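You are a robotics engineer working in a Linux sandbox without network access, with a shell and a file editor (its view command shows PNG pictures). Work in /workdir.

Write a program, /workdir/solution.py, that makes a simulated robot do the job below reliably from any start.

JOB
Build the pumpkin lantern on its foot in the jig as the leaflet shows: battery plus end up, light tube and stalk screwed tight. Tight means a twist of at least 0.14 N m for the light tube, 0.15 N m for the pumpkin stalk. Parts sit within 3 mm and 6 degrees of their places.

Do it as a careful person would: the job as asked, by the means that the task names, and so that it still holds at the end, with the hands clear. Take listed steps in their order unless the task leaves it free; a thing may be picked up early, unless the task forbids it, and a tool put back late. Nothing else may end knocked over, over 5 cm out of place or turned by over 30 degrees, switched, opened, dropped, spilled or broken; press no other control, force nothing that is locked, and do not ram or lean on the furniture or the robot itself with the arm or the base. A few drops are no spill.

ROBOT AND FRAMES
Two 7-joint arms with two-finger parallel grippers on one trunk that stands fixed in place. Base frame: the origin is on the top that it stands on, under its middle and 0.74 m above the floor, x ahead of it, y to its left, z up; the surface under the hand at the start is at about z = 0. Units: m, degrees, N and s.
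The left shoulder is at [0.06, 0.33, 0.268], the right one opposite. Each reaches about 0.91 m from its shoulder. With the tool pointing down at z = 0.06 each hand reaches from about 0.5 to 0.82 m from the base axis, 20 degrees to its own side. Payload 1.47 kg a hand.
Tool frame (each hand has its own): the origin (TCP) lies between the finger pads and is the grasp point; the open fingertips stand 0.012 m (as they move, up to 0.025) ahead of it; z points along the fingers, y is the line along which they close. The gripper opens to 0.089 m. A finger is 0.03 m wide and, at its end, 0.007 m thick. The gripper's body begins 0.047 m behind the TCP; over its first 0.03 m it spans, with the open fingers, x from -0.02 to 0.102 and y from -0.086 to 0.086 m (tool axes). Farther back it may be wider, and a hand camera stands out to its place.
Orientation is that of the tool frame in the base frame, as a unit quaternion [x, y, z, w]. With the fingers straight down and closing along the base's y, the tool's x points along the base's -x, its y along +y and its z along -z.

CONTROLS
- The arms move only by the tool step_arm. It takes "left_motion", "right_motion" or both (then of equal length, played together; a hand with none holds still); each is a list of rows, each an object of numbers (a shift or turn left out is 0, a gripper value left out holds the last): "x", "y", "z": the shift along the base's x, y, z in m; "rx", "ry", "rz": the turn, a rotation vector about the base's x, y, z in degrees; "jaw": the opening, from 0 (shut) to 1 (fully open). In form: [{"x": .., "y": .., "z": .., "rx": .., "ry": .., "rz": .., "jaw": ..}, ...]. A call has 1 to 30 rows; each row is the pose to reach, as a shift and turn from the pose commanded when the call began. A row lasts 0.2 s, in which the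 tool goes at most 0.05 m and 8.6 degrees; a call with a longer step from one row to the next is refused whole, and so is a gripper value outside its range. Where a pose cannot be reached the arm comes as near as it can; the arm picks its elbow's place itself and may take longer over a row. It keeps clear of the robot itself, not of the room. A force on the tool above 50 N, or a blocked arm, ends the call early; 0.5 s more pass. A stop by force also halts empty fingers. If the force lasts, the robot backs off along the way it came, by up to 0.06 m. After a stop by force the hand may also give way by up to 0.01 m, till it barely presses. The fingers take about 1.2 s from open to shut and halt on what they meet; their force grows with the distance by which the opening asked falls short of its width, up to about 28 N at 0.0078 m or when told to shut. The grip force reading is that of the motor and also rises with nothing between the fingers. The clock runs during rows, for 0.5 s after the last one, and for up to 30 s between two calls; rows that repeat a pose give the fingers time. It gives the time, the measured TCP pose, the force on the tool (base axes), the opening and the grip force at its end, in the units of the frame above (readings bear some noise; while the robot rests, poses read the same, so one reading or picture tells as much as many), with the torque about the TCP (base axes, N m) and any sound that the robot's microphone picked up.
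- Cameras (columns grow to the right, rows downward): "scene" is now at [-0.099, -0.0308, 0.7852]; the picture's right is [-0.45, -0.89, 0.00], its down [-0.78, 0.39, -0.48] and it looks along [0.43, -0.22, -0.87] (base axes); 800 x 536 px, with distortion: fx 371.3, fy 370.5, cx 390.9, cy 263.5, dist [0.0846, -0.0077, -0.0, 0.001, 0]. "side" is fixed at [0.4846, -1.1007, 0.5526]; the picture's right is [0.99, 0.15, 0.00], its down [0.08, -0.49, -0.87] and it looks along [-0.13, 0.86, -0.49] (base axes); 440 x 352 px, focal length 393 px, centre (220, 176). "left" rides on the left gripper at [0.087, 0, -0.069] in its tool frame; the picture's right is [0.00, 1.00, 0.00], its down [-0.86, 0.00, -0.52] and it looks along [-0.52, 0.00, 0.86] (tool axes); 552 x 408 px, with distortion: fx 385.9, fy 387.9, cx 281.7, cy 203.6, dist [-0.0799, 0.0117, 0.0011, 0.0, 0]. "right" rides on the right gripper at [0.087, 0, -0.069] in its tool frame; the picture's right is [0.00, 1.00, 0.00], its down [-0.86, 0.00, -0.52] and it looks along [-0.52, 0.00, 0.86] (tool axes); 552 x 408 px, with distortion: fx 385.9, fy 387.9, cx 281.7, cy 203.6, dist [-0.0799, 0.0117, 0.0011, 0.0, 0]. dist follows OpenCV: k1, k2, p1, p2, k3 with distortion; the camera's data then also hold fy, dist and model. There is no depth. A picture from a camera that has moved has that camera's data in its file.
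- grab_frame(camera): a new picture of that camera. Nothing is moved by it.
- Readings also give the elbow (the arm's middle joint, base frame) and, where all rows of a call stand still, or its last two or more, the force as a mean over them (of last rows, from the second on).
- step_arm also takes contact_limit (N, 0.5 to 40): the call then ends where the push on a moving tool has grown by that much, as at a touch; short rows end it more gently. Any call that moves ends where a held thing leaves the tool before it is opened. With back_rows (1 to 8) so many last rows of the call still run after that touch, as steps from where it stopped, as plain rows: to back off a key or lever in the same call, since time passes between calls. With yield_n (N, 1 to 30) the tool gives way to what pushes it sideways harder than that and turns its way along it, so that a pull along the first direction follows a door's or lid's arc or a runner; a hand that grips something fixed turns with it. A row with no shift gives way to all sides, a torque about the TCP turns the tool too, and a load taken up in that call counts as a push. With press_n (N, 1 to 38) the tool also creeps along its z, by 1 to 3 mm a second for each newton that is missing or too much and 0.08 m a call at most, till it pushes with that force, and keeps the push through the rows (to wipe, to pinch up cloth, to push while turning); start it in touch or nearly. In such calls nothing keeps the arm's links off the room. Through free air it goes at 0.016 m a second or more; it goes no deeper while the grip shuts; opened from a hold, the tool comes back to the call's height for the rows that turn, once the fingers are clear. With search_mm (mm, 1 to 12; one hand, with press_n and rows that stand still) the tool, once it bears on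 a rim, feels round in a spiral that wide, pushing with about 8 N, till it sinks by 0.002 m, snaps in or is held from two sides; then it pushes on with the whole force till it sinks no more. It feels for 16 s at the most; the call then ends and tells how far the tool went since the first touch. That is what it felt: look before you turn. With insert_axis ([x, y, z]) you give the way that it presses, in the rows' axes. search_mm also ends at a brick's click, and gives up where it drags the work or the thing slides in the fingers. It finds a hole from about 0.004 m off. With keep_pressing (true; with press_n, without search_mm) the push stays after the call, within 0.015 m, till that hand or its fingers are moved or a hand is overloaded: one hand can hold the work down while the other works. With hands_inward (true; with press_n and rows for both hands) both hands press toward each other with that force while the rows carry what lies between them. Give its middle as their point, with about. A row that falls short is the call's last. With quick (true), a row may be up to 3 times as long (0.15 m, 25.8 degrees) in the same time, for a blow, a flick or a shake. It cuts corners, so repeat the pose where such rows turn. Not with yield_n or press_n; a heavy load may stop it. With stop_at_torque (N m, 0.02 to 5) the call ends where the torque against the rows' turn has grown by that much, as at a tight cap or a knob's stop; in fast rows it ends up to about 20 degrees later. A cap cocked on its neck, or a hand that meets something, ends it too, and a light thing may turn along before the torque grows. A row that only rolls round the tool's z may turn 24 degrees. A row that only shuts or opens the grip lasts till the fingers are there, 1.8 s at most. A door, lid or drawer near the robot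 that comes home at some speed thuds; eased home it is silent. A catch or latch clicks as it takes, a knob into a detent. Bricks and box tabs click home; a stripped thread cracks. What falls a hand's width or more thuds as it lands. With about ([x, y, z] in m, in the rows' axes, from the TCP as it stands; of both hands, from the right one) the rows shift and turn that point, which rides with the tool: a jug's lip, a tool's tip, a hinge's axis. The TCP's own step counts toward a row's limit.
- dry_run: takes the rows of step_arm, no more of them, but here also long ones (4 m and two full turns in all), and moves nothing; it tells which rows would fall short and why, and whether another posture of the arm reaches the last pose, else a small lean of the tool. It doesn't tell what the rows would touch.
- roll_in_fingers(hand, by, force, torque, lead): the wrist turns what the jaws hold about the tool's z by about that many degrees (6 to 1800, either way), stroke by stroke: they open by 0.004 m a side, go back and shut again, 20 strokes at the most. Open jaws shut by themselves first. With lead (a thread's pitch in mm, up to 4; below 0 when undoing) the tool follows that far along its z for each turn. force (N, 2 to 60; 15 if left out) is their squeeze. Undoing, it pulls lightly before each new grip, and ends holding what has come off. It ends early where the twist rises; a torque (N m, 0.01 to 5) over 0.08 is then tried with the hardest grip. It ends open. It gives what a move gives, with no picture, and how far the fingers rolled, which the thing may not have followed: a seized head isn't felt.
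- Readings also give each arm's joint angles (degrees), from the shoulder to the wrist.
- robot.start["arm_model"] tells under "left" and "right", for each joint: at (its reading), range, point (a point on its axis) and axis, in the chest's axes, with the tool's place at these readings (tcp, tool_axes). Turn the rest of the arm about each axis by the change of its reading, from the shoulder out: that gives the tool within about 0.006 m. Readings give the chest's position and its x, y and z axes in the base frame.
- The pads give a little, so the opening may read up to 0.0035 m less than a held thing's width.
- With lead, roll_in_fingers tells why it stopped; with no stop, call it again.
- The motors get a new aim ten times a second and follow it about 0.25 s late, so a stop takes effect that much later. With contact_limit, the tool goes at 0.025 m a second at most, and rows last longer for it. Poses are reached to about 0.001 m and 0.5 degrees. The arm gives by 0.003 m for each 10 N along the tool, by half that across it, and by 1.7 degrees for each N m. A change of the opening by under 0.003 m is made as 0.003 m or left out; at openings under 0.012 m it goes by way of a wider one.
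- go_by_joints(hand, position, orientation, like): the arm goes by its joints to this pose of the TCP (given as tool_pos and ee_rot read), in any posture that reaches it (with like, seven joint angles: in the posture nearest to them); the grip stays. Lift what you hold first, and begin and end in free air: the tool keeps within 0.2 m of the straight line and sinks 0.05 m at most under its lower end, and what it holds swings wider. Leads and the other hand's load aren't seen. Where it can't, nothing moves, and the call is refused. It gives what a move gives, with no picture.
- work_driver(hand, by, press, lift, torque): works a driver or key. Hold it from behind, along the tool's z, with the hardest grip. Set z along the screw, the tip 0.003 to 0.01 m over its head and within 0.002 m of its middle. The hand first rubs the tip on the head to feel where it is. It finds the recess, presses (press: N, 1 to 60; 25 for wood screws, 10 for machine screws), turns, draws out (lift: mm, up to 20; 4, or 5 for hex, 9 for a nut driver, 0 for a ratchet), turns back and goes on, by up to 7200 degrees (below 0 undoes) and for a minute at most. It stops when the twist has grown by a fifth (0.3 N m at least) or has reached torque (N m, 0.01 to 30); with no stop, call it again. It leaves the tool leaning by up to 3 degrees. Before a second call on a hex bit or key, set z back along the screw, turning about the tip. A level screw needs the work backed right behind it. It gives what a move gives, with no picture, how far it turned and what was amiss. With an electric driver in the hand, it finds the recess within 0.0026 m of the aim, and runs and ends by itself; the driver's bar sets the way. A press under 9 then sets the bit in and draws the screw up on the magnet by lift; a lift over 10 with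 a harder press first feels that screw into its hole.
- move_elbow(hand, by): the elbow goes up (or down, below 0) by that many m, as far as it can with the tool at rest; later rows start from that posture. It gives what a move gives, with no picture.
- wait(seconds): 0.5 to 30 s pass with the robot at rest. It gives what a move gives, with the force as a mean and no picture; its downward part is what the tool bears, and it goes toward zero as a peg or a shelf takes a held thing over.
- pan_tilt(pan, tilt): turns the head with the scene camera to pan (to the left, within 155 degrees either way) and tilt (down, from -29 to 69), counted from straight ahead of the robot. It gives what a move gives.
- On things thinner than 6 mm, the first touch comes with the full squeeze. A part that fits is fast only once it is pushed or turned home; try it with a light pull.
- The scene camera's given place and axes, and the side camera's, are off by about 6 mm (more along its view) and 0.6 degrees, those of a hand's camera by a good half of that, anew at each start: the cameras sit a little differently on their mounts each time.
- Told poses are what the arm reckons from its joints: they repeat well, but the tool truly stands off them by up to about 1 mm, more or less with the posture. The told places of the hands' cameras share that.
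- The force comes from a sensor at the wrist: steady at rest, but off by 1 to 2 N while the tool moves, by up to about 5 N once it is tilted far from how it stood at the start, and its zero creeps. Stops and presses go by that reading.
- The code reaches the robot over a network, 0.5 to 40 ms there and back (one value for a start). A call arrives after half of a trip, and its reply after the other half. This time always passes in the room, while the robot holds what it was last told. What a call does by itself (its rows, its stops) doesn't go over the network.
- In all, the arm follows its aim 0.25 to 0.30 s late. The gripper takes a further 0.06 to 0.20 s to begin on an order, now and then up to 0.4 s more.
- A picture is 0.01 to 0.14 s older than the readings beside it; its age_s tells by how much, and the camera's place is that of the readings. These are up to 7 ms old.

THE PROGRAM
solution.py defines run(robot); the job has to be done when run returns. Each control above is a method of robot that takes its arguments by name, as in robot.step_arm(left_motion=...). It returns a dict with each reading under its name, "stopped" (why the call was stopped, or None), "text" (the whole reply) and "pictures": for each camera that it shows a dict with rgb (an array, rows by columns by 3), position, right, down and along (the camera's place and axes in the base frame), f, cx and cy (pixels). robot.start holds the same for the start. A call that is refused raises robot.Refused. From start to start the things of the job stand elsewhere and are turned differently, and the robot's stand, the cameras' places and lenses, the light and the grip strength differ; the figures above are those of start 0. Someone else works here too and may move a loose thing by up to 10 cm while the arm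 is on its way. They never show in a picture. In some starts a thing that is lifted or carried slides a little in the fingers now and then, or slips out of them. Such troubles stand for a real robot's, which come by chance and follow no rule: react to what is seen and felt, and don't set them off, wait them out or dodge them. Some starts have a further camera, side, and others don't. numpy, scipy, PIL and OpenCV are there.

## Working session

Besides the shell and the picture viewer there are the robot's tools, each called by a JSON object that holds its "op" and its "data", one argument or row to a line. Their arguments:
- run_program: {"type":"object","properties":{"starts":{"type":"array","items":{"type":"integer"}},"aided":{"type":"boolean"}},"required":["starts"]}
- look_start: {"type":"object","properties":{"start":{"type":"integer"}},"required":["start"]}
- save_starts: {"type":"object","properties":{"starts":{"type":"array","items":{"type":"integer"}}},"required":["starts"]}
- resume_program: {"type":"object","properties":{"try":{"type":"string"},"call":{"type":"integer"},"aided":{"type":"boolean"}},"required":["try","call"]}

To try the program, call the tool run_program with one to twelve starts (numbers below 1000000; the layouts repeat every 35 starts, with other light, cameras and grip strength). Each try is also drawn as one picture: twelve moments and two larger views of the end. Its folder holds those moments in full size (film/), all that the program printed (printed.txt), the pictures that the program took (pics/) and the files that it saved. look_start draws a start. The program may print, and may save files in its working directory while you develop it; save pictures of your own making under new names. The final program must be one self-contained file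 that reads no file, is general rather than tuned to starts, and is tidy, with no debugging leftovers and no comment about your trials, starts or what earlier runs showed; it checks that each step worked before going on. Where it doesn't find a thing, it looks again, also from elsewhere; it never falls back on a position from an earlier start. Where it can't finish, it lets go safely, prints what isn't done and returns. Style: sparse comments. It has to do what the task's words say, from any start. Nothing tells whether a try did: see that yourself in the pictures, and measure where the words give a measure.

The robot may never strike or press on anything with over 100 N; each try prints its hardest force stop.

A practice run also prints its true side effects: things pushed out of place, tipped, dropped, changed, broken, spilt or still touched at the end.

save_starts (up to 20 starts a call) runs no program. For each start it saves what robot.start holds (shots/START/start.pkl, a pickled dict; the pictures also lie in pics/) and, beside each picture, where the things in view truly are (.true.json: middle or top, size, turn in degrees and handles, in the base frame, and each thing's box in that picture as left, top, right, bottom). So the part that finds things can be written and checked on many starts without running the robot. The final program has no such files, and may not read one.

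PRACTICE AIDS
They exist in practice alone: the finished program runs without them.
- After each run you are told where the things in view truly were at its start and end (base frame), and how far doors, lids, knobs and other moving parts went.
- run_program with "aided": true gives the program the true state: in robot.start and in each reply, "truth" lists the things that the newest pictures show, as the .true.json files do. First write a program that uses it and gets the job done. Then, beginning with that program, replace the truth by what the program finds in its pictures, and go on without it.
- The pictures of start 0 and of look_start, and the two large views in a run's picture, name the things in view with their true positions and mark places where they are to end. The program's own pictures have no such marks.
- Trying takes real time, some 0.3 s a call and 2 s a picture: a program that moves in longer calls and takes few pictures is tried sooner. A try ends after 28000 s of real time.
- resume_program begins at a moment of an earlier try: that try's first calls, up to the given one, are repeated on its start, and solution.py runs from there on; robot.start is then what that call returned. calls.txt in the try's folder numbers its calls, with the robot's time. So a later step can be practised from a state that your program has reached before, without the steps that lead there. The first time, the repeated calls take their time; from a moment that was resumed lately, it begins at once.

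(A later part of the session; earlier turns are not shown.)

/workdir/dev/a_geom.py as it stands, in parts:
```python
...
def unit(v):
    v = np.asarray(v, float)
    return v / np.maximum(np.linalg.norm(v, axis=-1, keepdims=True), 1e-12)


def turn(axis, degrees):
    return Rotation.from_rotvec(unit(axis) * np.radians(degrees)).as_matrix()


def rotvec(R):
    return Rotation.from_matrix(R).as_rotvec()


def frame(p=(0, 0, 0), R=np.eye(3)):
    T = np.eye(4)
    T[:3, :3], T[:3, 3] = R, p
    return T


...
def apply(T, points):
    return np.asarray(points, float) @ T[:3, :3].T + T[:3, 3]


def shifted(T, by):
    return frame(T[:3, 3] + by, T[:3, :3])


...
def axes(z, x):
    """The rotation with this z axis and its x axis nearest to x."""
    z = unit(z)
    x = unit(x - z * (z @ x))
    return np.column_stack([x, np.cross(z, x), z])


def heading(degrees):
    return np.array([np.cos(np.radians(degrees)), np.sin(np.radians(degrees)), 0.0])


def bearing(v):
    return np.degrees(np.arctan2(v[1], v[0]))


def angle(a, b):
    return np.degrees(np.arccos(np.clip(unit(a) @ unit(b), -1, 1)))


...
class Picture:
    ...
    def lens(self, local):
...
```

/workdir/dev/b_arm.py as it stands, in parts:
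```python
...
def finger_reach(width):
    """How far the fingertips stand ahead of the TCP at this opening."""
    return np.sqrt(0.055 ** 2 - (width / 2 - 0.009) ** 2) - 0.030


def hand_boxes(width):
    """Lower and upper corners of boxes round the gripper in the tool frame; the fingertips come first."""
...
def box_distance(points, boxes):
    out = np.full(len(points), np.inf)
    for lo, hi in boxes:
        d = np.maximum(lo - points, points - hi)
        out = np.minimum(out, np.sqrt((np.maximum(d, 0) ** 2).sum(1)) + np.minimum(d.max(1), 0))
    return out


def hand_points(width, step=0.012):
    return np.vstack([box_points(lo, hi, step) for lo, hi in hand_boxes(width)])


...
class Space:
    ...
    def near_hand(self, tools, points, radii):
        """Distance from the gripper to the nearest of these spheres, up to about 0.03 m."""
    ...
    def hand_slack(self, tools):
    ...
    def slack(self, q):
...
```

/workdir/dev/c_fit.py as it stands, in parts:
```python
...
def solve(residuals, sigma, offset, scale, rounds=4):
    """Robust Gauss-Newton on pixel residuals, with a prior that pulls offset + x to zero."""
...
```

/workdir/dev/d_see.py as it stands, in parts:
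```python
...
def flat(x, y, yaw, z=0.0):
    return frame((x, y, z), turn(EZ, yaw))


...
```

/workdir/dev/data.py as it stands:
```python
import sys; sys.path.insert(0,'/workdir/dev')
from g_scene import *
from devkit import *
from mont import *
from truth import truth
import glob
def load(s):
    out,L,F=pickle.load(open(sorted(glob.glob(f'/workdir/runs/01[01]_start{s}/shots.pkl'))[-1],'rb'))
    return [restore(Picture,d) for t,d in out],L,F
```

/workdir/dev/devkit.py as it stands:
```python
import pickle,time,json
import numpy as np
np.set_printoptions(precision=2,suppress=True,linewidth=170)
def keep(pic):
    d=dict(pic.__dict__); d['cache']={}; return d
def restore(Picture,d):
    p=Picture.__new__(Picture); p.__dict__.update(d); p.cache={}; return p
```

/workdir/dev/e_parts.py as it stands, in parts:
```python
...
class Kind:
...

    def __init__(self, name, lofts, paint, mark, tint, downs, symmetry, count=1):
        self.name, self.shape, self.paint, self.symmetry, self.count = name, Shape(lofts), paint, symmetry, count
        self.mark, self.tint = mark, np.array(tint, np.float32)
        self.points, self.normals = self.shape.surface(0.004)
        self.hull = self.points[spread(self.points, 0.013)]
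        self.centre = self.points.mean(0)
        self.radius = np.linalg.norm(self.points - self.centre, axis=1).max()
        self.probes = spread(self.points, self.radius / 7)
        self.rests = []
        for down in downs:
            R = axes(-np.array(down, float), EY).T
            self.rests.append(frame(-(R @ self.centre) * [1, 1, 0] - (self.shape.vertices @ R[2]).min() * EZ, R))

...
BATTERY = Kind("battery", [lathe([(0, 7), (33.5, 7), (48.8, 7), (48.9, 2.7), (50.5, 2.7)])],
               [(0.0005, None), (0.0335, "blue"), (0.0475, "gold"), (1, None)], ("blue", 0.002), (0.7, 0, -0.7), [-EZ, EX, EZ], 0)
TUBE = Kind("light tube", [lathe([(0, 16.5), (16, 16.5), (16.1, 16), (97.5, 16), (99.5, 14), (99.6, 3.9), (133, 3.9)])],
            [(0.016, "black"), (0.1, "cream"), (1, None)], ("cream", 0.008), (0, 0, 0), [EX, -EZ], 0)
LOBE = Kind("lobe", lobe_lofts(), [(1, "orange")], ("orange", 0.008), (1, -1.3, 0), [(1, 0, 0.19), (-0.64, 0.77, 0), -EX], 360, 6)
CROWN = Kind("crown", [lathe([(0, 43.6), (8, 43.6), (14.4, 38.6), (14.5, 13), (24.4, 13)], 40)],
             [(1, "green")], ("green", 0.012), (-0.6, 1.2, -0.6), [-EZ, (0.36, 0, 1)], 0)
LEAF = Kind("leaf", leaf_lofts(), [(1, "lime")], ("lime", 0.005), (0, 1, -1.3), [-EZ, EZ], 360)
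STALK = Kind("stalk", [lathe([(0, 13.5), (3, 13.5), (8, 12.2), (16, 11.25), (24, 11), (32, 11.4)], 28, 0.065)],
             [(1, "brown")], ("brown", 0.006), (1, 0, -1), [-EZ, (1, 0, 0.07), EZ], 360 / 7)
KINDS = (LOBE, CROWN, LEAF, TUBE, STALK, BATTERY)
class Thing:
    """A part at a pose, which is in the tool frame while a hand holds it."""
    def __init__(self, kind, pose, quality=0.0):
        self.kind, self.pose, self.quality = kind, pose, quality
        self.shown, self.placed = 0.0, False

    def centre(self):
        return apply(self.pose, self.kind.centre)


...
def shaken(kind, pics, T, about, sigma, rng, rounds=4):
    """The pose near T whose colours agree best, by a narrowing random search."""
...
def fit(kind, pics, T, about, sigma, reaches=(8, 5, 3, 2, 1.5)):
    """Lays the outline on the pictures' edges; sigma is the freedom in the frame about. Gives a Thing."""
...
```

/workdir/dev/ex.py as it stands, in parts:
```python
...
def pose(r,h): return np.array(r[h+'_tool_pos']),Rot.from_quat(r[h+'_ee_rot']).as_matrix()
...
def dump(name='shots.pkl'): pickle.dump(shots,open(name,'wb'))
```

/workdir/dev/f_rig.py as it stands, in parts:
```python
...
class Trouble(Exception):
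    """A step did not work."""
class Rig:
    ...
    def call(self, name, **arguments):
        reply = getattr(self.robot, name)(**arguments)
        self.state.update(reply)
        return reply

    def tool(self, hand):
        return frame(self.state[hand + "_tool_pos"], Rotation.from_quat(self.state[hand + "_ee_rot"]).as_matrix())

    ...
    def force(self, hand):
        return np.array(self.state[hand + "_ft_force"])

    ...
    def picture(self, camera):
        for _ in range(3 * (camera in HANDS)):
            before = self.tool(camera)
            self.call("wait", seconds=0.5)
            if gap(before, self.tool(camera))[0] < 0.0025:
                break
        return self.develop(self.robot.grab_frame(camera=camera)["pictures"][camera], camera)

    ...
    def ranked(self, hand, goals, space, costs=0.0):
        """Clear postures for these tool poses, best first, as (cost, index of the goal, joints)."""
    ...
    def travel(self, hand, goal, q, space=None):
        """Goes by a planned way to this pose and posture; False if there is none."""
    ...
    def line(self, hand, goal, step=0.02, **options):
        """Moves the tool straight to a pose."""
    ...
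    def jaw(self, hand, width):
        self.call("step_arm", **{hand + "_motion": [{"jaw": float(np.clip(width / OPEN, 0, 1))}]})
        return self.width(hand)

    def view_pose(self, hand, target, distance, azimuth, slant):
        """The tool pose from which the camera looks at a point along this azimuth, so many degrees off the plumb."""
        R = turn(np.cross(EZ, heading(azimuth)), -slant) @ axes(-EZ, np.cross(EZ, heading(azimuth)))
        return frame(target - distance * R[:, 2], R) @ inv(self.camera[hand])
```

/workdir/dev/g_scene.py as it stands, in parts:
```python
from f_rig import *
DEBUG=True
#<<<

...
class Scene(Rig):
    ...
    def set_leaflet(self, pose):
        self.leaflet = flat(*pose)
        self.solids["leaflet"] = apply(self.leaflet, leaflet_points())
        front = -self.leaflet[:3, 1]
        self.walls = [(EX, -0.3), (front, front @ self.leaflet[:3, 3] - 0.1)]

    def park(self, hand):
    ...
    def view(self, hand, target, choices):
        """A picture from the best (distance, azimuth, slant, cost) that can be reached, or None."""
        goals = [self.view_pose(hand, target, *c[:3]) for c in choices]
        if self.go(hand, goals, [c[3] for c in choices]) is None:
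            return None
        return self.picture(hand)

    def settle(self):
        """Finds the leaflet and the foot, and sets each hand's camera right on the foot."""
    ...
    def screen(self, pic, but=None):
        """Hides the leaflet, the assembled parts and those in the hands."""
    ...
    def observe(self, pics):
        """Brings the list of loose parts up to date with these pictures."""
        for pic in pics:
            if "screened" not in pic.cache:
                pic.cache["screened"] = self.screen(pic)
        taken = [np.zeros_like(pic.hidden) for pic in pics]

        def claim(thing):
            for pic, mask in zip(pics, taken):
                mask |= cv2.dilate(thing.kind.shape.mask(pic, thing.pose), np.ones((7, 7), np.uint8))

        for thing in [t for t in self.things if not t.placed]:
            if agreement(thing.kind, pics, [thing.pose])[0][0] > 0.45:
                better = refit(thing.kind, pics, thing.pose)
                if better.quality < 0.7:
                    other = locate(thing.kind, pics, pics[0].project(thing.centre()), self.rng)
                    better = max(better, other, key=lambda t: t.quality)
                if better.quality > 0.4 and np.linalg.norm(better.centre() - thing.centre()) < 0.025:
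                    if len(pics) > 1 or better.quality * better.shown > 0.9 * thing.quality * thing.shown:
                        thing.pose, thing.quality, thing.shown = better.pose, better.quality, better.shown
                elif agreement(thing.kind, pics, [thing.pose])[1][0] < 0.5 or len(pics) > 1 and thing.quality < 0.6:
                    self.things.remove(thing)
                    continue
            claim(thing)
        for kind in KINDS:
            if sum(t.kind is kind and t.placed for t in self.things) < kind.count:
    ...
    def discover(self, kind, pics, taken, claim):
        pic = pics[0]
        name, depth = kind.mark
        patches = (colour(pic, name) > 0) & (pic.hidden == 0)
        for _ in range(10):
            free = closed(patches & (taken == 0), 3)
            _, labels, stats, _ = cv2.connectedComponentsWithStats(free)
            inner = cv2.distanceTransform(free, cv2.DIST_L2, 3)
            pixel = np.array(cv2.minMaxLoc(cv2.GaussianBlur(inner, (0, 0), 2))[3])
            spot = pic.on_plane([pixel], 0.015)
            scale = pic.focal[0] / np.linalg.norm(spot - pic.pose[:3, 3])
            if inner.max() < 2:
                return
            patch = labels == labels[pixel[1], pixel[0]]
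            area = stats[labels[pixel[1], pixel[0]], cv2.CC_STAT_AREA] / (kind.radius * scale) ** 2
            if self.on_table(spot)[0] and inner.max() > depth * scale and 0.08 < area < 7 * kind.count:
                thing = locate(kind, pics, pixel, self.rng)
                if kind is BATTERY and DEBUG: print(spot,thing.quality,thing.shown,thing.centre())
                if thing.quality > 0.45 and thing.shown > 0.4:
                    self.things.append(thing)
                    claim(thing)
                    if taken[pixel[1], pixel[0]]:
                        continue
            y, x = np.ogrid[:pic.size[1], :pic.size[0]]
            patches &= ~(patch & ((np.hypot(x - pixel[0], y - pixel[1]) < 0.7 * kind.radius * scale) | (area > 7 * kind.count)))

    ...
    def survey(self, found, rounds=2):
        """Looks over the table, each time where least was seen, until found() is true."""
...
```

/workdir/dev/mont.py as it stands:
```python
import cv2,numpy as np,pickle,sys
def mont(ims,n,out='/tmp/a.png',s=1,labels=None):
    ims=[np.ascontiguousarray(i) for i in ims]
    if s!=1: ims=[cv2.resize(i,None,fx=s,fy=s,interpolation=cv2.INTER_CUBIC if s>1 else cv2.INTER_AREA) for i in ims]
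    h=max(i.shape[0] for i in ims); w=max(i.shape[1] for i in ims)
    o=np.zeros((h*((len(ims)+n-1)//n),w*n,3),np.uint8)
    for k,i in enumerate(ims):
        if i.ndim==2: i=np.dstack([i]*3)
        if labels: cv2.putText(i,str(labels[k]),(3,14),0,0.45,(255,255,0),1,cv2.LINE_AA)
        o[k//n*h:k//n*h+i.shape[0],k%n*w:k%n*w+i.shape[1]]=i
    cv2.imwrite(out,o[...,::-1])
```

```bash
cd /workdir/dev; python - <<'E'
s=open('e_parts.py').read()
s=s.replace("(-0.64, 0.77, 0)","(-0.6, 0.8, 0)")
open('e_parts.py','w').write(s)
s=open('g_scene.py').read()
s=s.replace("DEBUG=True\n","").replace("""                if kind is BATTERY and DEBUG: print(spot,thing.quality,thing.shown,thing.centre())\n""","")
s=s.replace("if thing.quality > 0.45 and thing.shown > 0.4:","if thing.quality > kind.least and thing.shown > 0.4:")
s=s.replace("if better.quality > 0.4 and","if better.quality > thing.kind.least and")
open('g_scene.py','w').write(s)
s=open('e_parts.py').read()
s=s.replace("symmetry, count=1):","symmetry, count=1, least=0.45):").replace("self.mark, self.tint = mark, np.array(tint, np.float32)","self.mark, self.tint, self.least = mark, np.array(tint, np.float32), least")
s=s.replace("[-EZ, EX, EZ], 0)","[-EZ, EX, EZ], 0, least=0.35)").replace("EZ], 360 / 7)","EZ], 360 / 7, least=0.6)")
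open('e_parts.py','w').write(s)
E
cat > h_hands.py <<'E'
from g_scene import *
#<<<


# ---------------------------------------------------------------- grasps

class Grasp:
    """A tool pose in a part's frame. With a final grasp the part can be assembled."""

    def __init__(self, tips, z, x, width, cost=0.0, final=False):
        R = axes(np.asarray(z, float), np.asarray(x, float))
        self.pose = frame(np.asarray(tips) / 1000 - finger_reach(width / 1000) * R[:, 2], R)
        self.width, self.cost, self.final = width / 1000, cost, final


def round_grasps(width, ways):
    """Grasps all round a part's z axis: (tilt off the axis, x and z of the fingertips' middle, cost, final)."""
    out = []
    for tilt, x, z, cost, final in ways:
        for yaw in range(0, 360, 20):
            R = turn(EZ, yaw)
            lean = R @ turn(EY, -tilt)
            out.append(Grasp(R @ [x, 0, z], -lean[:, 2], lean[:, 0], width, cost, final))
    return out


def leaning(tilts, reach, z, final):
    """Ways of gripping with the lower corner of the fingers at this height, so far past the axis."""
    return [(t, np.sign(t) * (15 * np.cos(np.radians(t)) - reach), z + 15 * np.sin(np.radians(abs(t))), 1.0, final)
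            for t in tilts]


def lobe_grasps():
    out = []
    for end in (1, -1):
        out.append(Grasp([6, 0, 44.6 * end], -end * EZ, -EX, 12, final=True))
        for face, tilt in ((1, 0), (1, 20), (1, 40), (1, -12), (-1, 0), (-1, 20)):
            z = turn(EY, end * face * tilt) @ (face * EX)
            inward = np.cross(z, EY) * -end * face
            corner = np.array([face * (9 if face > 0 else 2.5), 0, (45 + max(-tilt, 0) / 8) * end])
            if tilt > 0:
                corner += [0, 0, -end * 1.0]
            for camera in (1, -1):
                out.append(Grasp(corner - 15 * inward, z, camera * inward, 12, 0.3 - 0.3 * camera + abs(tilt) / 100))
        for side in (1, -1):
            out.append(Grasp([24, 7 * side, 0], side * EY, end * EZ, 19.5, 1.5))
        out.append(Grasp([33, 0, 0], EX, end * EZ, 60, 4.0))
    return out


GRASPS = {
    BATTERY: round_grasps(14, [(0, 0, 34, 0, True), (90, 5, 10, 0, False), (-90, -5, 10, 0.5, False), (180, 0, 16, 0, False)]
                          + leaning((20, 40, 55, -20, -35), 6, 30, True)),
    TUBE: round_grasps(32, [(0, 0, 72, 0, True), (90, 9, 42, 0, False), (-90, -9, 42, 0.3, False), (90, 9, 25, 1, False),
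                            (-90, -9, 25, 1, False), (120, 4, 38, 1, False), (-120, -4, 38, 1, False), (60, 4, 30, 1, False),
                            (-60, -4, 30, 1, False), (90, 9, 80, 3, False), (-90, -9, 80, 3, False)]
                       + leaning((35, 55, -35), 8, 65, False)),
    LOBE: lobe_grasps(),
    CROWN: round_grasps(26, [(0, 0, 15.7, 0, True)] + leaning((20, 40, -20, -35), 5, 15.7, True)),
    LEAF: (round_grasps(22, [(0, 0, 3, 0, True)] + leaning((20, 40, -20, -35), 4, 2.8, True))
           + [Grasp([32, 0, 5], EZ, side * EX, 32) for side in (1, -1)]),
    STALK: round_grasps(23, [(0, 0, 13, 0, True)] + leaning((20, 45, -20, -40), 11, 10, False)
                        + [(135, 0, 11, 1, False), (-135, 0, 11, 1, False)])}


def backed(T, distance):
    return shifted(T, -distance * T[:3, 2])


def partners(kind, grasp):
    """The final grasps that a second hand can take while the first one has this grasp, the roomiest first."""
    points = np.vstack([apply(backed(grasp.pose, d), hand_points(grasp.width + 0.012, 0.008)) for d in (0, 0.02)])
    found = []
    for other in GRASPS[kind]:
        if other.final and not other.cost:
            boxes = hand_boxes(other.width + 0.014)
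            room = min(box_distance(apply(inv(backed(other.pose, d)), points), boxes).min() for d in (0, 0.03))
            aside = abs(other.pose[:3, 1] @ grasp.pose[:3, 1])
            if room > 0.004:
                found.append((min(room, 0.008) + 0.01 * aside, other))
    return [other for _, other in sorted(found, key=lambda f: -f[0])[:2]]


# ---------------------------------------------------------------- handling

class Hands(Scene):
    """Picks parts up, hands them over and puts them down."""

    def idle(self, hand):
        """The other arm as it would stand out of the way."""
        q = np.radians([0.0, -40, 0, 130, 0, 60, 0])
        return q, self.arms[OTHER[hand]].tool(q)[0], OPEN

    def way_out(self, hand, T, q, near, wide, ways):
        """A straight way from T to free air: its end and the joints there, or None."""
        steps = np.arange(0, 0.221, 0.01)
        for way in ways:
            tools = np.array([shifted(T, d * unit(way)) for d in steps])
            free = np.flatnonzero((wide.hand_slack(tools) >= 0.002) & (steps > 0.035))
            if not len(free):
                continue
            tools = tools[:free[0] + 1]
            room = near.hand_slack(tools)
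            joints, good = self.arms[hand].solve(tools, np.tile(q, (len(tools), 1)))
            if (room.min() >= min(room[0], 0) - 0.002 and good.all() and np.abs(np.diff(joints, axis=0)).max() < 0.15
                    and wide.slack(joints[-1])[0] >= 0):
                return tools[-1], joints[-1]
        return None

    def withdraw(self, hand, skip=(), back=True):
        """Takes the hand straight out into free air, along its own axis or upward."""
        T, q = self.tool(hand), self.joints(hand)
        wide = self.space(hand)
        if wide.slack(q)[0] >= 0:
            return
        near = self.space(hand, load=None, skip=skip, margin=0.002, floor=0.001)
        ways = [-T[:3, 2], EZ - T[:3, 2], EZ][::1 if back else -1]
        out = self.way_out(hand, T, q, near, wide, ways + [EZ + 0.6 * heading(a) for a in range(0, 360, 45)])
        reply = self.line(hand, out[0] if out else shifted(T, 0.06 * ways[0]), 0.015)
        if reply["stopped"]:
            raise Trouble(f"the {hand} hand stopped on its way out: {reply['stopped']}")

    def plan_pick(self, thing, hands):
        """The cheapest (hand, grasp, opening, pose in free air, joints there) from which the work can go on."""
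        kind, options = thing.kind, []
        grasps = [g for g in GRASPS[kind] if (thing.pose @ g.pose)[2, 2] < -0.45]
        for hand in hands:
            for spare, extra in ((0.014, 0), (0.007, 2)):
                for width in {g.width for g in grasps}:
                    group = [g for g in grasps if g.width == width]
                    tools = np.array([thing.pose @ g.pose for g in group])
                    costs = np.array([extra + g.cost + 1.5 * (not g.final) + (angle(T[:3, 2], -EZ) / 35) ** 2
                                      for g, T in zip(group, tools)])
                    near = self.space(hand, width + spare, None, (thing,), self.idle(hand), margin=0.003, floor=0.0005)
                    costs += 60 * np.maximum(0.01 - near.near_hand(tools, near.points, np.zeros(len(near.points))), 0)
                    options += [(cost, hand, group[i], width + spare, q, near) for cost, i, q in self.ranked(hand, tools, near, costs)]
                if sum(o[1] == hand for o in options) > 30:
                    break
        options.sort(key=lambda o: o[0] + 3 * np.linalg.norm(thing.centre() - self.arms[o[1]].shoulder))
        wide = {(hand, opening): self.space(hand, opening, None, other=self.idle(hand))
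                for hand, opening in {(o[1], o[3]) for o in options}}
        for _, hand, grasp, opening, q, near in options[:60]:
            T = thing.pose @ grasp.pose
            out = self.way_out(hand, T, q, near, wide[hand, opening], [-T[:3, 2]])
            if out:
                return (hand, grasp, opening, *out)
        return None

    def close_in(self, hand, goal, limit=8):
        """The last stretch to a grasp, ending at a touch."""
        reply = self.line(hand, goal, 0.005, contact_limit=limit)
        if reply["stopped"] and gap(self.tool(hand), goal)[0] > 0.0025:
            raise Trouble(f"the {hand} hand met something: {reply['stopped']}")

    def grip(self, hand, width):
        got = self.jaw(hand, 0)
        print("DBG grip", hand, got, self.state[hand + "_gripper_force"])
        if not width - 0.0055 < got < width + 0.003:
            self.jaw(hand, max(got, width) + 0.01)
            raise Trouble(f"the {hand} hand closed to {got * 1000:.0f} mm, not {width * 1000:.0f} mm")

    def inspect(self, hand, thing, azimuth):
        """A close picture of a part, from about this azimuth."""
        self.park(OTHER[hand])
        choices = [(d, azimuth + a, s, abs(abs(a) - 60) / 60 + abs(s - 28) / 20 + 8 * d)
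                   for d in (0.23, 0.29, 0.36) for a in range(-180, 180, 30) for s in (15, 28, 45)]
        solids = cKDTree(np.vstack([self.solids["mast"], self.solids["leaflet"]]
                                   + [apply(t.pose, t.kind.points) for t in self.things if t.placed]))
        eyes = np.array([(self.view_pose(hand, thing.centre(), *c[:3]) @ self.camera[hand])[:3, 3] for c in choices])
        sight = solids.query(np.linspace(thing.centre(), eyes, 30)[3:], distance_upper_bound=0.05)[0].min(0)
        pic = self.view(hand, thing.centre(), [(*c[:3], c[3] + 150 * max(0.035 - s, 0)) for c, s in zip(choices, sight)])
        if pic is None:
            raise Trouble(f"the {hand} hand cannot look at the {thing.kind.name}")
        self.observe([pic])
        return pic

    def pick(self, thing):
        """Looks at a loose part, picks it up and gives the hand."""
        kind = thing.kind
        plan = self.plan_pick(thing, HANDS)
        hand = plan[0] if plan else min(HANDS, key=lambda h: np.linalg.norm(thing.centre() - self.arms[h].shoulder))
        pics = [self.inspect(hand, thing, bearing(-plan[3][:3, 0]) if plan else bearing(thing.centre()))]
        for attempt in range(3):
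            if thing not in self.things:
                raise Trouble(f"the {kind.name} is not where it was")
            plan = self.plan_pick(thing, [hand])
            if plan is None and len(pics) == 1:
                pics.append(self.inspect(hand, thing, bearing(pics[0].pose[:3, 2])))
                self.observe(pics[::-1])
                continue
            if plan is None:
                break
            _, grasp, opening, above, q = plan
            self.jaw(hand, opening)
            if not self.travel(hand, above, q):
                break
            planned = thing.pose @ grasp.pose
            self.line(hand, backed(planned, 0.035))
            pics = [self.picture(hand), pics[0]]
            self.observe(pics)
            if thing in self.things:
                goal = self.nearest_grasp(thing, grasp, planned)
                distance, degrees = gap(goal, planned)
                near = self.space(hand, opening, None, (thing,), margin=0.001, floor=0)
                print("DBG pick", kind.name, hand, f"q{thing.quality:.2f} d{distance * 1000:.1f} a{degrees:.1f} tilt{angle(goal[:3, 2], -EZ):.0f} w{grasp.width}", grasp.final, thing.centre())
                if distance < 0.012 and degrees < 15 and near.hand_slack([goal, backed(goal, 0.015)]).min() >= 0:
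                    self.line(hand, backed(goal, 0.025))
                    self.close_in(hand, goal)
                    self.grip(hand, grasp.width)
                    self.things.remove(thing)
                    thing.pose, thing.grasp, self.held[hand] = inv(goal) @ thing.pose, grasp, thing
                    self.withdraw(hand, back=False)
                    return hand
            self.withdraw(hand)
        thing.misses += 1
        raise Trouble(f"no way was found to grip the {kind.name}")

    def nearest_grasp(self, thing, grasp, planned):
        """The grasp on the part as it is seen now, with the part's frame turned so that it is nearest to the plan."""
        wanted = planned @ inv(grasp.pose)
        if thing.kind is LOBE:
            turns = [np.eye(4), frame(R=turn(EX, 180))]
        elif thing.kind is LEAF:
            turns = [np.eye(4)]
        else:
            turns = [flat(0, 0, bearing(thing.pose[:3, :3].T @ wanted[:3, 0]))]
        same = min((thing.pose @ T for T in turns), key=lambda T: gap(T, wanted)[1])
        if thing.kind is not STALK:
            thing.pose = same
        return same @ grasp.pose

    def measure(self, hand, pics, holder):
        """The pose of the part that the holder has, as this hand's pictures show it."""
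        thing = self.held[holder]
        kind, about = thing.kind, self.tool(holder)
        for pic in pics:
            if "screened" not in pic.cache:
                pic.cache["screened"] = self.screen(pic, thing)
        sigma = np.array([0.004, 0.0012, 0.004, 0.03, 0.12, 0.03 if kind is LOBE else 0.15])
        sigma += 0 if hand == holder else np.repeat([0.002, 0.02], 3)
        seen = fit(kind, pics, about @ thing.pose, about, sigma)
        for scale in (1.5, 3):
            if seen.quality < 0.7:
                guess = shaken(kind, pics, about @ thing.pose, about, sigma * scale, self.rng, 5)
                seen = max(seen, fit(kind, pics, guess, about, sigma), key=lambda t: t.quality)
        d = inv(about) @ seen.pose @ inv(thing.pose)
        print("DBG held", kind.name, hand, holder, f"q{seen.quality:.2f} s{seen.shown:.2f}", d[:3, 3] * 1000, np.degrees(rotvec(d[:3, :3])))
        if seen.quality < 0.35:
            raise Trouble(f"the {kind.name} is not seen in the {holder} hand")
        return seen.pose

    def examine(self, hand):
        """Measures how the part lies in the hand."""
        pic = self.picture(hand)
        self.held[hand].pose = inv(pic.tool) @ self.measure(hand, [pic], hand)
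        return pic

    def plan_handover(self, giver):
        """The giver's pose and joints, the taker's grasp, and its pose and joints in free air."""
        taker, thing = OTHER[giver], self.held[giver]
        across = np.sign(self.arms[taker].shoulder[1]) * 90
        foot = self.foot[giver][:3, 3]
        spots = np.array([(x, y, z) for x in (0.2, 0.28, 0.36, 0.44) for y in np.arange(-0.24, 0.25, 0.08) for z in (0.14, 0.2)])
        spot_costs = 6 * spots[:, 2] + 25 * np.maximum(0.22 - np.linalg.norm((spots - foot)[:, :2], axis=1), 0) + 2 * abs(spots[:, 1])
        gives, takes, costs, grasps = [], [], [], []
        for grasp in partners(thing.kind, thing.grasp):
            second = thing.pose @ grasp.pose
            lateral = unit(EZ - second[:3, 2])
            down = -EX if second[2, 2] < -0.9 else EZ
            local = frame(apply(thing.pose, thing.kind.centre), axes(lateral, down))
            for azimuth, lean, pitch in np.stack(np.meshgrid([-40, -20, 0, 20, 40], [0, 30, 55], [-25, 0, 25]), -1).reshape(-1, 3):
                R = turn(EZ, azimuth) @ turn(EY, -lean) @ turn(EX, pitch) @ axes(heading(across), -EZ)
                for spot, cost in zip(spots, spot_costs):
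                    gives.append(frame(spot, R) @ inv(local))
                    takes.append(backed(gives[-1] @ second, 0.09))
                    costs.append(cost + (abs(azimuth) + lean + abs(pitch)) / 80)
                    grasps.append(grasp)
        if not gives:
            return None
        order = np.argsort(costs + self.rng.uniform(0, 2, len(costs)))
        mine = self.space(giver, other=self.idle(giver))
        theirs = self.space(taker, 0.05, None, ("held",), self.idle(taker))
        gives, takes, costs = np.array(gives), np.array(takes), np.array(costs)
        for chunk in np.split(order, range(150, len(order), 150))[:8]:
            chunk = chunk[(mine.hand_slack(gives[chunk]) >= 0) & (theirs.hand_slack(takes[chunk]) >= 0)]
            best = [{i: (cost, q) for cost, i, q in self.ranked(hand, tools[chunk], space)[::-1]} if len(chunk) else {}
                    for hand, tools, space in ((giver, gives, mine), (taker, takes, theirs))]
            for i in sorted(set(best[0]) & set(best[1]), key=lambda i: costs[chunk[i]] + best[0][i][0] + best[1][i][0])[:6]:
                k, grasp = chunk[i], grasps[chunk[i]]
                tools = np.array([backed(takes[k], -d) for d in np.linspace(0, 0.09, 4)])
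                q, good = self.arms[taker].solve(tools, np.tile(best[1][i][1], (4, 1)))
                near = self.space(taker, grasp.width + 0.014, None, ("held",), (best[0][i][1], gives[k], self.width(giver)), margin=0.002)
                if good.all() and np.abs(q[0] - q[-1]).max() < 0.6 and near.slack(q).min() >= 0:
                    return gives[k], best[0][i][1], grasp, takes[k], q[0]
        return None

    def hand_over(self, giver):
        """Passes the part to the other hand, which takes it with a final grasp; False if there is no way."""
        taker, thing = OTHER[giver], self.held[giver]
        plan = self.plan_handover(giver)
        if plan is None or not self.travel(giver, *plan[:2]):
            return False
        grasp, wait, q = plan[2:]
        self.examine(giver)
        self.jaw(taker, grasp.width + 0.014)
        if not self.travel(taker, wait, q, self.space(taker, margin=0.012)):
            return False
        pics = []
        for distance in (0.025, 0.012):
            pics.append(self.picture(taker))
            seen = Thing(thing.kind, self.measure(taker, pics, giver))
            goal = self.nearest_grasp(seen, grasp, wait)
            if self.line(taker, backed(goal, distance))["stopped"]:
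                raise Trouble("the hands met")
        self.close_in(taker, goal, 5)
        self.grip(taker, grasp.width)
        print("DBG forces", self.force(giver), self.force(taker))
        self.jaw(giver, thing.grasp.width + 0.012)
        thing.pose, thing.grasp = inv(goal) @ seen.pose, grasp
        self.held = {giver: None, taker: thing}
        self.line(giver, backed(self.tool(giver), 0.06))
        self.park(giver)
        return True

    def put_down(self, hand):
        """Sets the part down on a free spot, in the best way of resting that this grasp allows."""
        thing = self.held[hand]
        kind = thing.kind
        near = self.space(hand, self.width(hand) + 0.012, None, margin=0.01, floor=0.0005)
        spots = apply(self.leaflet, [(x, y, 0) for x in np.arange(-0.42, 0.43, 0.03) for y in np.arange(-0.54, -0.13, 0.03)])
        room = near.tree.query(spots + 0.02 * EZ)[0] - kind.radius
        costs = (40 * np.maximum(0.07 - room, 0) + 20 * np.maximum(0.2 - np.linalg.norm(spots - self.foot[hand][:3, 3], axis=1), 0)
                 + 20 * np.maximum(0.22 - spots[:, 0], 0) + 2 * np.linalg.norm(spots - self.tool(hand)[:3, 3], axis=1))
        best = [i for i in np.argsort(costs) if room[i] > 0.015][:10]
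        for rest in kind.rests:
            spins = [np.eye(4), frame(R=turn(EX, 180))] if kind is LOBE else [flat(0, 0, a) for a in range(0, 360, 5 if kind is not LEAF else 360)]
            rest = min((rest @ S for S in spins), key=lambda T: (T @ inv(thing.pose))[2, 2])
            poses = [flat(*spots[i, :2], yaw) @ rest for i in best for yaw in range(0, 360, 45)]
            if not poses or (rest @ inv(thing.pose))[2, 2] > -0.45:
                continue
            for _, i, q in self.ranked(hand, np.array(poses) @ inv(thing.pose), near, np.repeat(costs[best], 8))[:5]:
                out = self.way_out(hand, poses[i] @ inv(thing.pose), q, near, self.space(hand), [EZ])
                if out and self.travel(hand, *out):
                    self.examine(hand)
                    goal = poses[i] @ inv(thing.pose)
                    self.line(hand, shifted(goal, 0.01 * EZ))
                    self.line(hand, shifted(goal, -0.004 * EZ), 0.002, contact_limit=2.5)
                    self.let_go(hand)
                    self.withdraw(hand, (thing,))
                    return True
        return False

    def let_go(self, hand, spare=0.012):
        thing, self.held[hand] = self.held[hand], None
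        thing.pose = self.tool(hand) @ thing.pose
        self.things.append(thing)
        self.jaw(hand, thing.grasp.width + spare)
        return thing

    def loose(self, kind):
        return [t for t in self.things if t.kind is kind and not t.placed]

    def fetch(self, kind):
        """Gets a part of this kind into a hand with a final grasp, and gives that hand."""
        for _ in range(5):
            hand = next((h for h in HANDS if self.held[h]), None)
            if hand is None:
                if not self.survey(lambda: bool(self.loose(kind))):
                    raise Trouble(f"no loose {kind.name} was found")
                foot = self.foot["left"][:3, 3]
                hand = self.pick(min(self.loose(kind), key=lambda t: np.linalg.norm(t.centre() - foot) + 0.3 * t.misses - t.quality / 3))
            if self.held[hand].grasp.final:
                return hand
            if self.hand_over(hand):
                return OTHER[hand]
            if not self.put_down(hand):
                break
        raise Trouble(f"the {kind.name} could not be taken in a way that serves")
E
sed -i 's/        self.shown, self.placed = 0.0, False/        self.shown, self.placed, self.grasp, self.misses = 0.0, False, None, 0/' e_parts.py
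cat > t_plan.py <<'E'
from data import *
from h_hands import *
class R: pass
for k in KINDS: print(k.name,len(GRASPS[k]),[len(partners(k,g)) for g in GRASPS[k][::1 if k is LOBE else 18]])
for s in map(int,sys.argv[1:]):
    P,L,F=load(s); r=R(); r.start=pickle.load(open(f'/workdir/shots/{s}/start.pkl','rb'))
    sc=Hands(r); sc.set_leaflet((L[0,3],L[1,3],bearing(L[:3,0]))); sc.foot=F; sc.floor=0.075
    for p in P: sc.observe([p])
    for t in list(sc.things):
        t0=time.time(); pl=sc.plan_pick(t,HANDS); t1=time.time()
        o=f'{s} {t.kind.name} {t.centre()} {t1-t0:.1f}s '
        if pl:
            h,g=pl[:2]; o+=f'{h} w{g.width} open{pl[2]:.3f} cost{g.cost:.1f} tilt{angle(pl[3][:3,2],-EZ):.0f} back{gap(pl[3],t.pose@g.pose)[0]:.2f}'
            if not g.final:
                u=Thing(t.kind,inv(g.pose)); u.grasp=g; sc.held[h]=u; sc.state[h+'_grip_width']=g.width; ho=sc.plan_handover(h); sc.held[h]=None; sc.state[h+'_grip_width']=.089
                o+=f' HO {time.time()-t1:.1f}s '+(f'{ho[0][:3,3]} {ho[0][:3,2]} {ho[3][:3,2]}' if ho else 'none')
        print(o)
E
python t_plan.py 2 20
```

```text
lobe 32 [1, 1, 1, 1, 1, 1, 1, 1, 1, 1, 1, 1, 1, 2, 2, 2, 1, 1, 1, 1, 1, 1, 1, 1, 1, 1, 1, 1, 1, 2, 2, 2]
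crown 90 [0, 0, 0, 0, 0]
leaf 92 [0, 0, 0, 0, 0, 0]
light tube 252 [0, 2, 2, 2, 2, 2, 2, 0, 2, 0, 0, 0, 0, 0]
stalk 126 [0, 0, 0, 0, 0, 0, 0]
battery 162 [0, 2, 2, 2, 0, 0, 0, 0, 0]
2 crown [0.3  0.27 0.  ] 1.0s left w0.026 open0.040 cost0.0 tilt0 back0.07
2 leaf [ 0.39 -0.36  0.  ] 2.2s right w0.022 open0.036 cost0.0 tilt0 back0.08
2 lobe [0.19 0.03 0.02] 0.3s left w0.012 open0.026 cost0.0 tilt11 back0.05 HO 1.0s [0.3  0.22 0.12] [-0.24 -0.66 -0.71] [ 0.24  0.66 -0.71]
2 lobe [ 0.28 -0.41  0.02] 0.6s right w0.012 open0.026 cost0.0 tilt10 back0.07 HO 1.2s [0.18 0.02 0.15] [ 0.12  0.32 -0.94] [-0.32 -0.88 -0.34]
2 lobe [0.4  0.17 0.02] 0.5s left w0.012 open0.026 cost0.2 tilt9 back0.05 HO 0.9s [0.44 0.31 0.12] [ 0.   -0.82 -0.57] [-0.    0.82 -0.57]
2 lobe [ 0.17 -0.1   0.02] 0.3s left w0.012 open0.026 cost0.0 tilt10 back0.05 HO 1.1s [0.3  0.22 0.12] [-0.24 -0.66 -0.71] [ 0.24  0.66 -0.71]
2 stalk [ 0.42 -0.22  0.01] 2.9s right w0.023 open0.037 cost0.0 tilt0 back0.07
2 lobe [ 0.33 -0.2   0.02] 0.6s right w0.012 open0.026 cost0.1 tilt8 back0.06 HO 1.2s [0.16 0.03 0.15] [ 0.16  0.19 -0.97] [-0.58 -0.69 -0.44]
2 lobe [ 0.24 -0.2   0.02] 0.5s right w0.012 open0.026 cost0.1 tilt22 back0.05 HO 1.1s [0.18 0.02 0.15] [ 0.08  0.23 -0.97] [-0.31 -0.84 -0.44]
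2 light tube [ 0.18 -0.38  0.02] 0.6s right w0.032 open0.046 cost1.0 tilt35 back0.09 HO 0.2s none
2 battery [ 0.08 -0.01  0.03] 0.8s left w0.014 open0.028 cost1.0 tilt40 back0.07
2 stalk [ 0.66 -0.77  0.01] 0.0s 
2 stalk [ 0.08 -0.83  0.02] 0.2s right w0.023 open0.037 cost1.0 tilt45 back0.10 HO 0.2s none
20 crown [0.71 0.4  0.01] 0.7s left w0.026 open0.040 cost0.0 tilt0 back0.07
20 leaf [0.46 0.11 0.  ] 0.8s left w0.022 open0.036 cost0.0 tilt0 back0.08
20 lobe [ 0.09 -0.09  0.02] 0.2s left w0.012 open0.026 cost0.6 tilt11 back0.05 HO 0.7s [ 0.28 -0.01  0.12] [ 0.   -0.71 -0.71] [-0.    0.71 -0.71]
20 lobe [0.19 0.2  0.02] 0.4s left w0.012 open0.026 cost0.2 tilt9 back0.05 HO 0.5s [ 0.46 -0.03  0.16] [-0.34 -0.93 -0.17] [ 0.17  0.47 -0.87]
20 lobe [0.55 0.48 0.02] 0.3s left w0.012 open0.026 cost0.0 tilt11 back0.05 HO 0.8s [ 0.28 -0.01  0.12] [ 0.   -0.71 -0.71] [-0.    0.71 -0.71]
20 lobe [ 0.21 -0.03  0.02] 0.4s left w0.012 open0.026 cost0.0 tilt11 back0.05 HO 0.6s [ 0.28 -0.01  0.12] [ 0.   -0.71 -0.71] [-0.    0.71 -0.71]
20 lobe [0.41 0.33 0.02] 0.3s right w0.0195 open0.034 cost1.5 tilt37 back0.10 HO 0.9s [ 0.45 -0.09  0.22] [ 0.    0.34 -0.94] [-0.   -0.94 -0.34]
20 lobe [0.32 0.28 0.02] 0.4s left w0.012 open0.026 cost0.1 tilt22 back0.05 HO 0.8s [ 0.46 -0.02  0.12] [-0.22 -0.59 -0.78] [ 0.22  0.59 -0.78]
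20 stalk [ 0.31 -0.07  0.01] 2.2s right w0.023 open0.037 cost0.0 tilt0 back0.07
20 light tube [0.14 0.05 0.02] 1.6s left w0.032 open0.046 cost1.0 tilt30 back0.09 HO 0.8s [0.45 0.03 0.2 ] [-0.3  -0.81 -0.5 ] [ 0.3   0.81 -0.5 ]
20 battery [0.42 0.49 0.02] 1.3s left w0.014 open0.028 cost0.0 tilt0 back0.05
```

```bash
cd /workdir/dev; head -8 ../runs/011_start2/calls.txt | cut -c1-200; cat > i_job.py <<'E'
from h_hands import *
#<<<


# ---------------------------------------------------------------- the lantern

class Job(Hands):
    def bring(self, hand, targets, touch):
        """Carries the part to just above one of these poses, which it meets at this height over them; gives that pose."""
        thing = self.held[hand]
        near = self.space(hand, self.width(hand) + 0.008, None, ("foot", "wood"), self.idle(hand), margin=0.001, floor=0.01)
        self.park(OTHER[hand])
        wide = self.space(hand)
        for _, i, q in self.ranked(hand, np.array(targets) @ inv(thing.pose), near)[:12]:
            out = self.way_out(hand, targets[i] @ inv(thing.pose), q, near, wide, [EZ])
            if out and self.travel(hand, *out):
                self.examine(hand)
                target = targets[i]
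                if thing.kind not in (LOBE, LEAF):
                    target = target @ flat(0, 0, bearing(target[:3, :3].T @ (self.tool(hand) @ thing.pose)[:3, 0]))
                goal = target @ inv(thing.pose)
                self.line(hand, shifted(goal, (out[0][2, 3] - goal[2, 3]) * EZ))
                self.say(self.line(hand, shifted(goal, (touch + 0.004) * EZ), 0.005, contact_limit=4), hand)
                return target
        raise Trouble(f"the {thing.kind.name} cannot be brought to its place")

    def height(self, hand):
        return (self.tool(hand) @ self.held[hand].pose)[2, 3] - self.foot[hand][2, 3]

    def say(self, reply, hand):
        p = (inv(self.foot[hand]) @ self.tool(hand) @ (self.held[hand].pose if self.held[hand] else np.eye(4)))[:3, 3]
        extra = [l for l in reply["text"].split("\n") if not l.startswith(("left_", "right_", "chest", "head", "t:"))]
        print(f"t{self.state['t']:.0f}", p * 1000, "F", self.force(hand), "M", np.array(self.state[hand + "_moment"]), self.width(hand), extra)
        return reply

    def around(self, hand, z):
        return [self.foot[hand] @ flat(0, 0, yaw, z) for yaw in range(0, 360, 30)]

    def down(self, hand, by, limit=4, step=0.002):
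        return self.say(self.line(hand, shifted(self.tool(hand), -by * EZ), step, contact_limit=limit), hand)

    def feel(self, hand, force, mm):
        return self.say(self.call("step_arm", **{hand + "_motion": [{"z": 0}] * 5}, press_n=force, search_mm=mm, insert_axis=[0, 0, -1]), hand)

    def finish(self, hand, spare=0.008):
        thing = self.let_go(hand, spare)
        thing.placed = True
        self.withdraw(hand, (thing,), back=False)
        return thing

    def battery(self):
        hand = self.fetch(BATTERY)
        self.bring(hand, self.around(hand, 0.006), 0.026)
        self.down(hand, 0.034)
        if self.height(hand) > 0.025:
            self.feel(hand, 6, 4)
        self.finish(hand)

    def tube(self):
        hand = self.fetch(TUBE)
        self.bring(hand, self.around(hand, 0.018), 0.016)
        self.down(hand, 0.02)
        self.picture(hand)
        self.feel(hand, 6, 3)
        for _ in range(3):
            self.say(self.call("roll_in_fingers", hand=hand, by=720, force=20, torque=0.2, lead=2), hand)
            self.picture(hand)
        self.finish(hand)

    def lobe(self):
        hand = self.fetch(LOBE)
        used = [t.centre() for t in self.things if t.kind is LOBE and t.placed]
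        slots = [self.foot[hand] @ flat(0, 0, a) @ frame((SLOT_RADIUS, 0, FOOT_TOP + 0.0426)) for a in range(0, 360, 60)]
        self.bring(hand, [T for T in slots if all(np.linalg.norm(apply(T, LOBE.centre) - u) > 0.025 for u in used)], 0.0134)
        self.down(hand, 0.02, 3)
        self.examine(hand)
        self.finish(hand, 0.006)

    def crown(self):
        hand = self.fetch(CROWN)
        self.bring(hand, self.around(hand, 0.11), 0.045)
        self.down(hand, 0.055)
        self.feel(hand, 8, 3)
        self.finish(hand)

    def leaf(self):
        hand = self.fetch(LEAF)
        self.bring(hand, [self.foot[hand] @ flat(0, 0, 0, 0.135)], 0.02)
        self.down(hand, 0.03)
        self.feel(hand, 6, 3)
        self.finish(hand)

    def stalk(self):
        hand = self.fetch(STALK)
        self.bring(hand, self.around(hand, 0.143), 0.012)
        self.down(hand, 0.02)
        self.feel(hand, 6, 3)
        for _ in range(3):
            self.say(self.call("roll_in_fingers", hand=hand, by=720, force=20, torque=0.2, lead=1.5), hand)
            self.picture(hand)
        self.finish(hand)

    def prepare(self):
        self.settle()
        self.survey(lambda: all(sum(t.quality > k.least + 0.15 for t in self.loose(k)) >= k.count for k in KINDS), 1)
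        self.floor = 0.075
E
cat > drive.py <<'E'
import pickle,traceback,io,os
from i_job import *
from devkit import *
class Counted:
    def __init__(s,r,n): s._r=r; s.n=n; s.start=r.start; s.Refused=r.Refused
    def __getattr__(s,k):
        f=getattr(s._r,k)
        def g(**a): s.n+=1; return f(**a)
        return g
OBJ={('k',k.name):k for k in KINDS}; OBJ.update({('g',k.name,i):g for k in KINDS for i,g in enumerate(GRASPS[k])}); IDS={id(v):k for k,v in OBJ.items()}
class P(pickle.Pickler):
    def persistent_id(s,o): return IDS.get(id(o))
class U(pickle.Unpickler):
    def persistent_load(s,k): return OBJ[k]
def save(job,name):
    job.lens.cache={}; d={k:v for k,v in job.__dict__.items() if k not in('robot','state','cells')}
    P(open(name+'.pkl','wb')).dump((job.robot.n,d,job.state['arm_model'])); print('== checkpoint',name,'call',job.robot.n,'t',job.state['t'])
def drive(robot,steps,resume=None):
    if resume:
        n,d,am=U(open('/workdir/runs/'+resume+'.pkl','rb')).load()
        st=dict(robot.start); st['arm_model']=am; st['pictures']={h:robot.grab_frame(camera=h)['pictures'][h] for h in HANDS}
        c=Counted(robot,n+2); c.start=st; job=Job(c); job.__dict__.update(d)
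    else: job=Job(Counted(robot,0))
    for i,s in enumerate(steps):
        try: getattr(job,s)() if isinstance(s,str) else s(job)
        except Trouble as e: print('TROUBLE',s,e); break
        if isinstance(s,str): save(job,f'{s}{i}')
E
cat > ../solution.py <<'E'
import sys; sys.path.insert(0,'/workdir/dev')
from drive import *
def run(robot): drive(robot,['prepare','battery','tube'])
E
```

```text
1 2.4 s go_by_joints
2 3.6 s go_by_joints
3 3.8 s grab_frame
4 5.8 s go_by_joints
5 6.0 s grab_frame
6 8.1 s go_by_joints
7 8.3 s grab_frame
8 12.8 s go_by_joints
```

{"op": "run_program", "data": {
  "starts": [13]
}}

```text
start 13: the program ran to its end; ended at 142 s after 97 calls; force stops 0; side effects: pk light is still touched; picture: runs/013_start13/film.png
truly, at the start (base frame, m): battery middle [0.286, 0.168, 0.025], turned 159.0 degrees; pumpkin lobe middle [0.136, -0.127, 0.019], turned -130.0 degrees; pumpkin lobe middle [0.436, 0.193, 0.019], turned -134.0 degrees; pumpkin lobe middle [0.265, 0.336, 0.019], turned -125.0 degrees; pumpkin lobe middle [0.222, -0.355, 0.019], turned -55.0 degrees; pumpkin lobe middle [0.368, -0.21, 0.019], turned 52.0 degrees; pumpkin lobe middle [0.305, -0.348, 0.019], turned 141.0 degrees; pumpkin crown middle [0.478, 0.306, 0.012], turned -16.0 degrees; pumpkin leaf middle [0.379, -0.43, 0.004], turned 178.0 degrees; light tube middle [0.573, -0.462, 0.016], turned -21.0 degrees; pumpkin stalk middle [0.463, -0.127, 0.016], turned 99.0 degrees; lantern leaflet middle [0.631, -0.03, 0.133], turned -93.0 degrees; lantern foot middle [0.33, -0.1, 0.016], turned -90.0 degrees
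truly, at the end (base frame, m): battery middle [0.331, -0.101, 0.029], turned 99.0 degrees; pumpkin lobe middle [0.136, -0.127, 0.019], turned -130.0 degrees; pumpkin lobe middle [0.436, 0.193, 0.019], turned -134.0 degrees; pumpkin lobe middle [0.265, 0.336, 0.019], turned -125.0 degrees; pumpkin lobe middle [0.222, -0.355, 0.019], turned -55.0 degrees; pumpkin lobe middle [0.368, -0.21, 0.019], turned 52.0 degrees; pumpkin lobe middle [0.305, -0.348, 0.019], turned 141.0 degrees; pumpkin crown middle [0.478, 0.306, 0.012], turned -16.0 degrees; pumpkin leaf middle [0.379, -0.43, 0.004], turned 178.0 degrees; light tube middle [0.331, -0.101, 0.143], turned 60.0 degrees; pumpkin stalk middle [0.463, -0.127, 0.016], turned 99.0 degrees; lantern foot middle [0.33, -0.1, 0.016], turned -90.0 degrees; lantern leaflet middle [0.631, -0.03, 0.133], turned -93.0 degrees
DBG posture [  43.    2.   18.  116.    3.   67. -149.] [  60.    2.    0.  116.    4.   67. -149.]
DBG cal left 4 0.9722222222222222 [-4.19 -1.85 -6.04] [ 0.48 -0.02 -0.01]
DBG cal right 4 0.9790356394129979 [-1.26  2.78 -6.7 ] [-0.41 -0.05 -0.03]
== checkpoint prepare0 call 39 t 53.7
DBG pick battery left q0.43 d4.0 a0.0 tilt0 w0.014 True [0.29 0.17 0.02]
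DBG grip left 0.014 28.0
DBG held battery left left q0.87 s0.93 [-0.02  0.03 -1.22] [-0.31  0.65 -0.88]
t82 [-0.51 -0.68 36.09] F [ 0.  -0.2 -0.3] M [ 0.02  0.01 -0.01] 0.014 ["left joints allow a turn about the tool's z of: [280.0, -140.0]"]
t83 [-0.01 -0.58 31.19] F [0.1 0.1 0.5] M [0.01 0.01 0.  ] 0.014 ["left joints allow a turn about the tool's z of: [280.0, -140.0]", "stopped in row 5 (left hand): the force on the tool changed by as much as was asked; the commanded pose now lies on the row's line, as far along as the tool got"]
t91 [-0.18 -2.59  3.28] F [0.1 0.1 0.5] M [ 0.    0.04 -0.01] 0.014 ["left joints allow a turn about the tool's z of: [280.0, -140.0]", 'the left tool went since the first touch: [-0.0024, 0.0015, -0.028]', 'stopped in row 5 (left hand): it sank and bears again, or is held from two sides; the commanded pose is now the measured one']
== checkpoint battery1 call 61 t 93.8
DBG pick light tube right q0.55 d1.5 a0.2 tilt0 w0.032 False [ 0.58 -0.45  0.02]
DBG grip right 0.0323 27.6
DBG held light tube right right q0.56 s0.86 [-0.67  1.1  -1.  ] [-0.28 -0.04  0.46]
DBG held light tube left right q0.80 s0.63 [ 1.36  0.44 -0.89] [ 0.38 -0.06 -1.91]
DBG held light tube left right q0.72 s0.67 [ 1.17 -0.12 -1.03] [ 1.06  0.28 -2.91]
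DBG grip left 0.0328 27.5
DBG forces [-2.8  0.9 -1.2] [ 3.6 -0.3  1.5]
DBG held light tube left left q0.33 s0.78 [2.25 0.27 1.58] [ 1.58 -1.23 24.16]
TROUBLE tube the light tube is not seen in the left hand
```

```bash
cd /workdir/dev; ls ../runs/013_start13/pics | tail -30 | tr '\n' ' '; cat > last.py <<'E'
import sys,glob
from mont import *
fs=sorted(glob.glob(f'/workdir/runs/{sys.argv[1]}/pics/*.png')); a,b=int(sys.argv[2]),(int(sys.argv[3]) if len(sys.argv)>3 else None)
fs=fs[a:b]
mont([cv2.imread(f)[...,::-1] for f in fs],4 if len(fs)>6 else 3,s=0.8 if len(fs)>6 else 1,labels=[f.split('/')[-1] for f in fs])
E
python last.py 013_start13 -9
```

```text
029_right.json 029_right.png 033_right.json 033_right.png 036_right.json 036_right.png 040_right.json 040_right.png 044_right.json 044_right.png 047_right.json 047_right.png 052_left.json 052_left.png 058_left.json 058_left.png 067_left.json 067_left.png 082_right.json 082_right.png 088_right.json 088_right.png 099_right.json 099_right.png 103_left.json 103_left.png 107_left.json 107_left.png 119_left.json 119_left.png 
```

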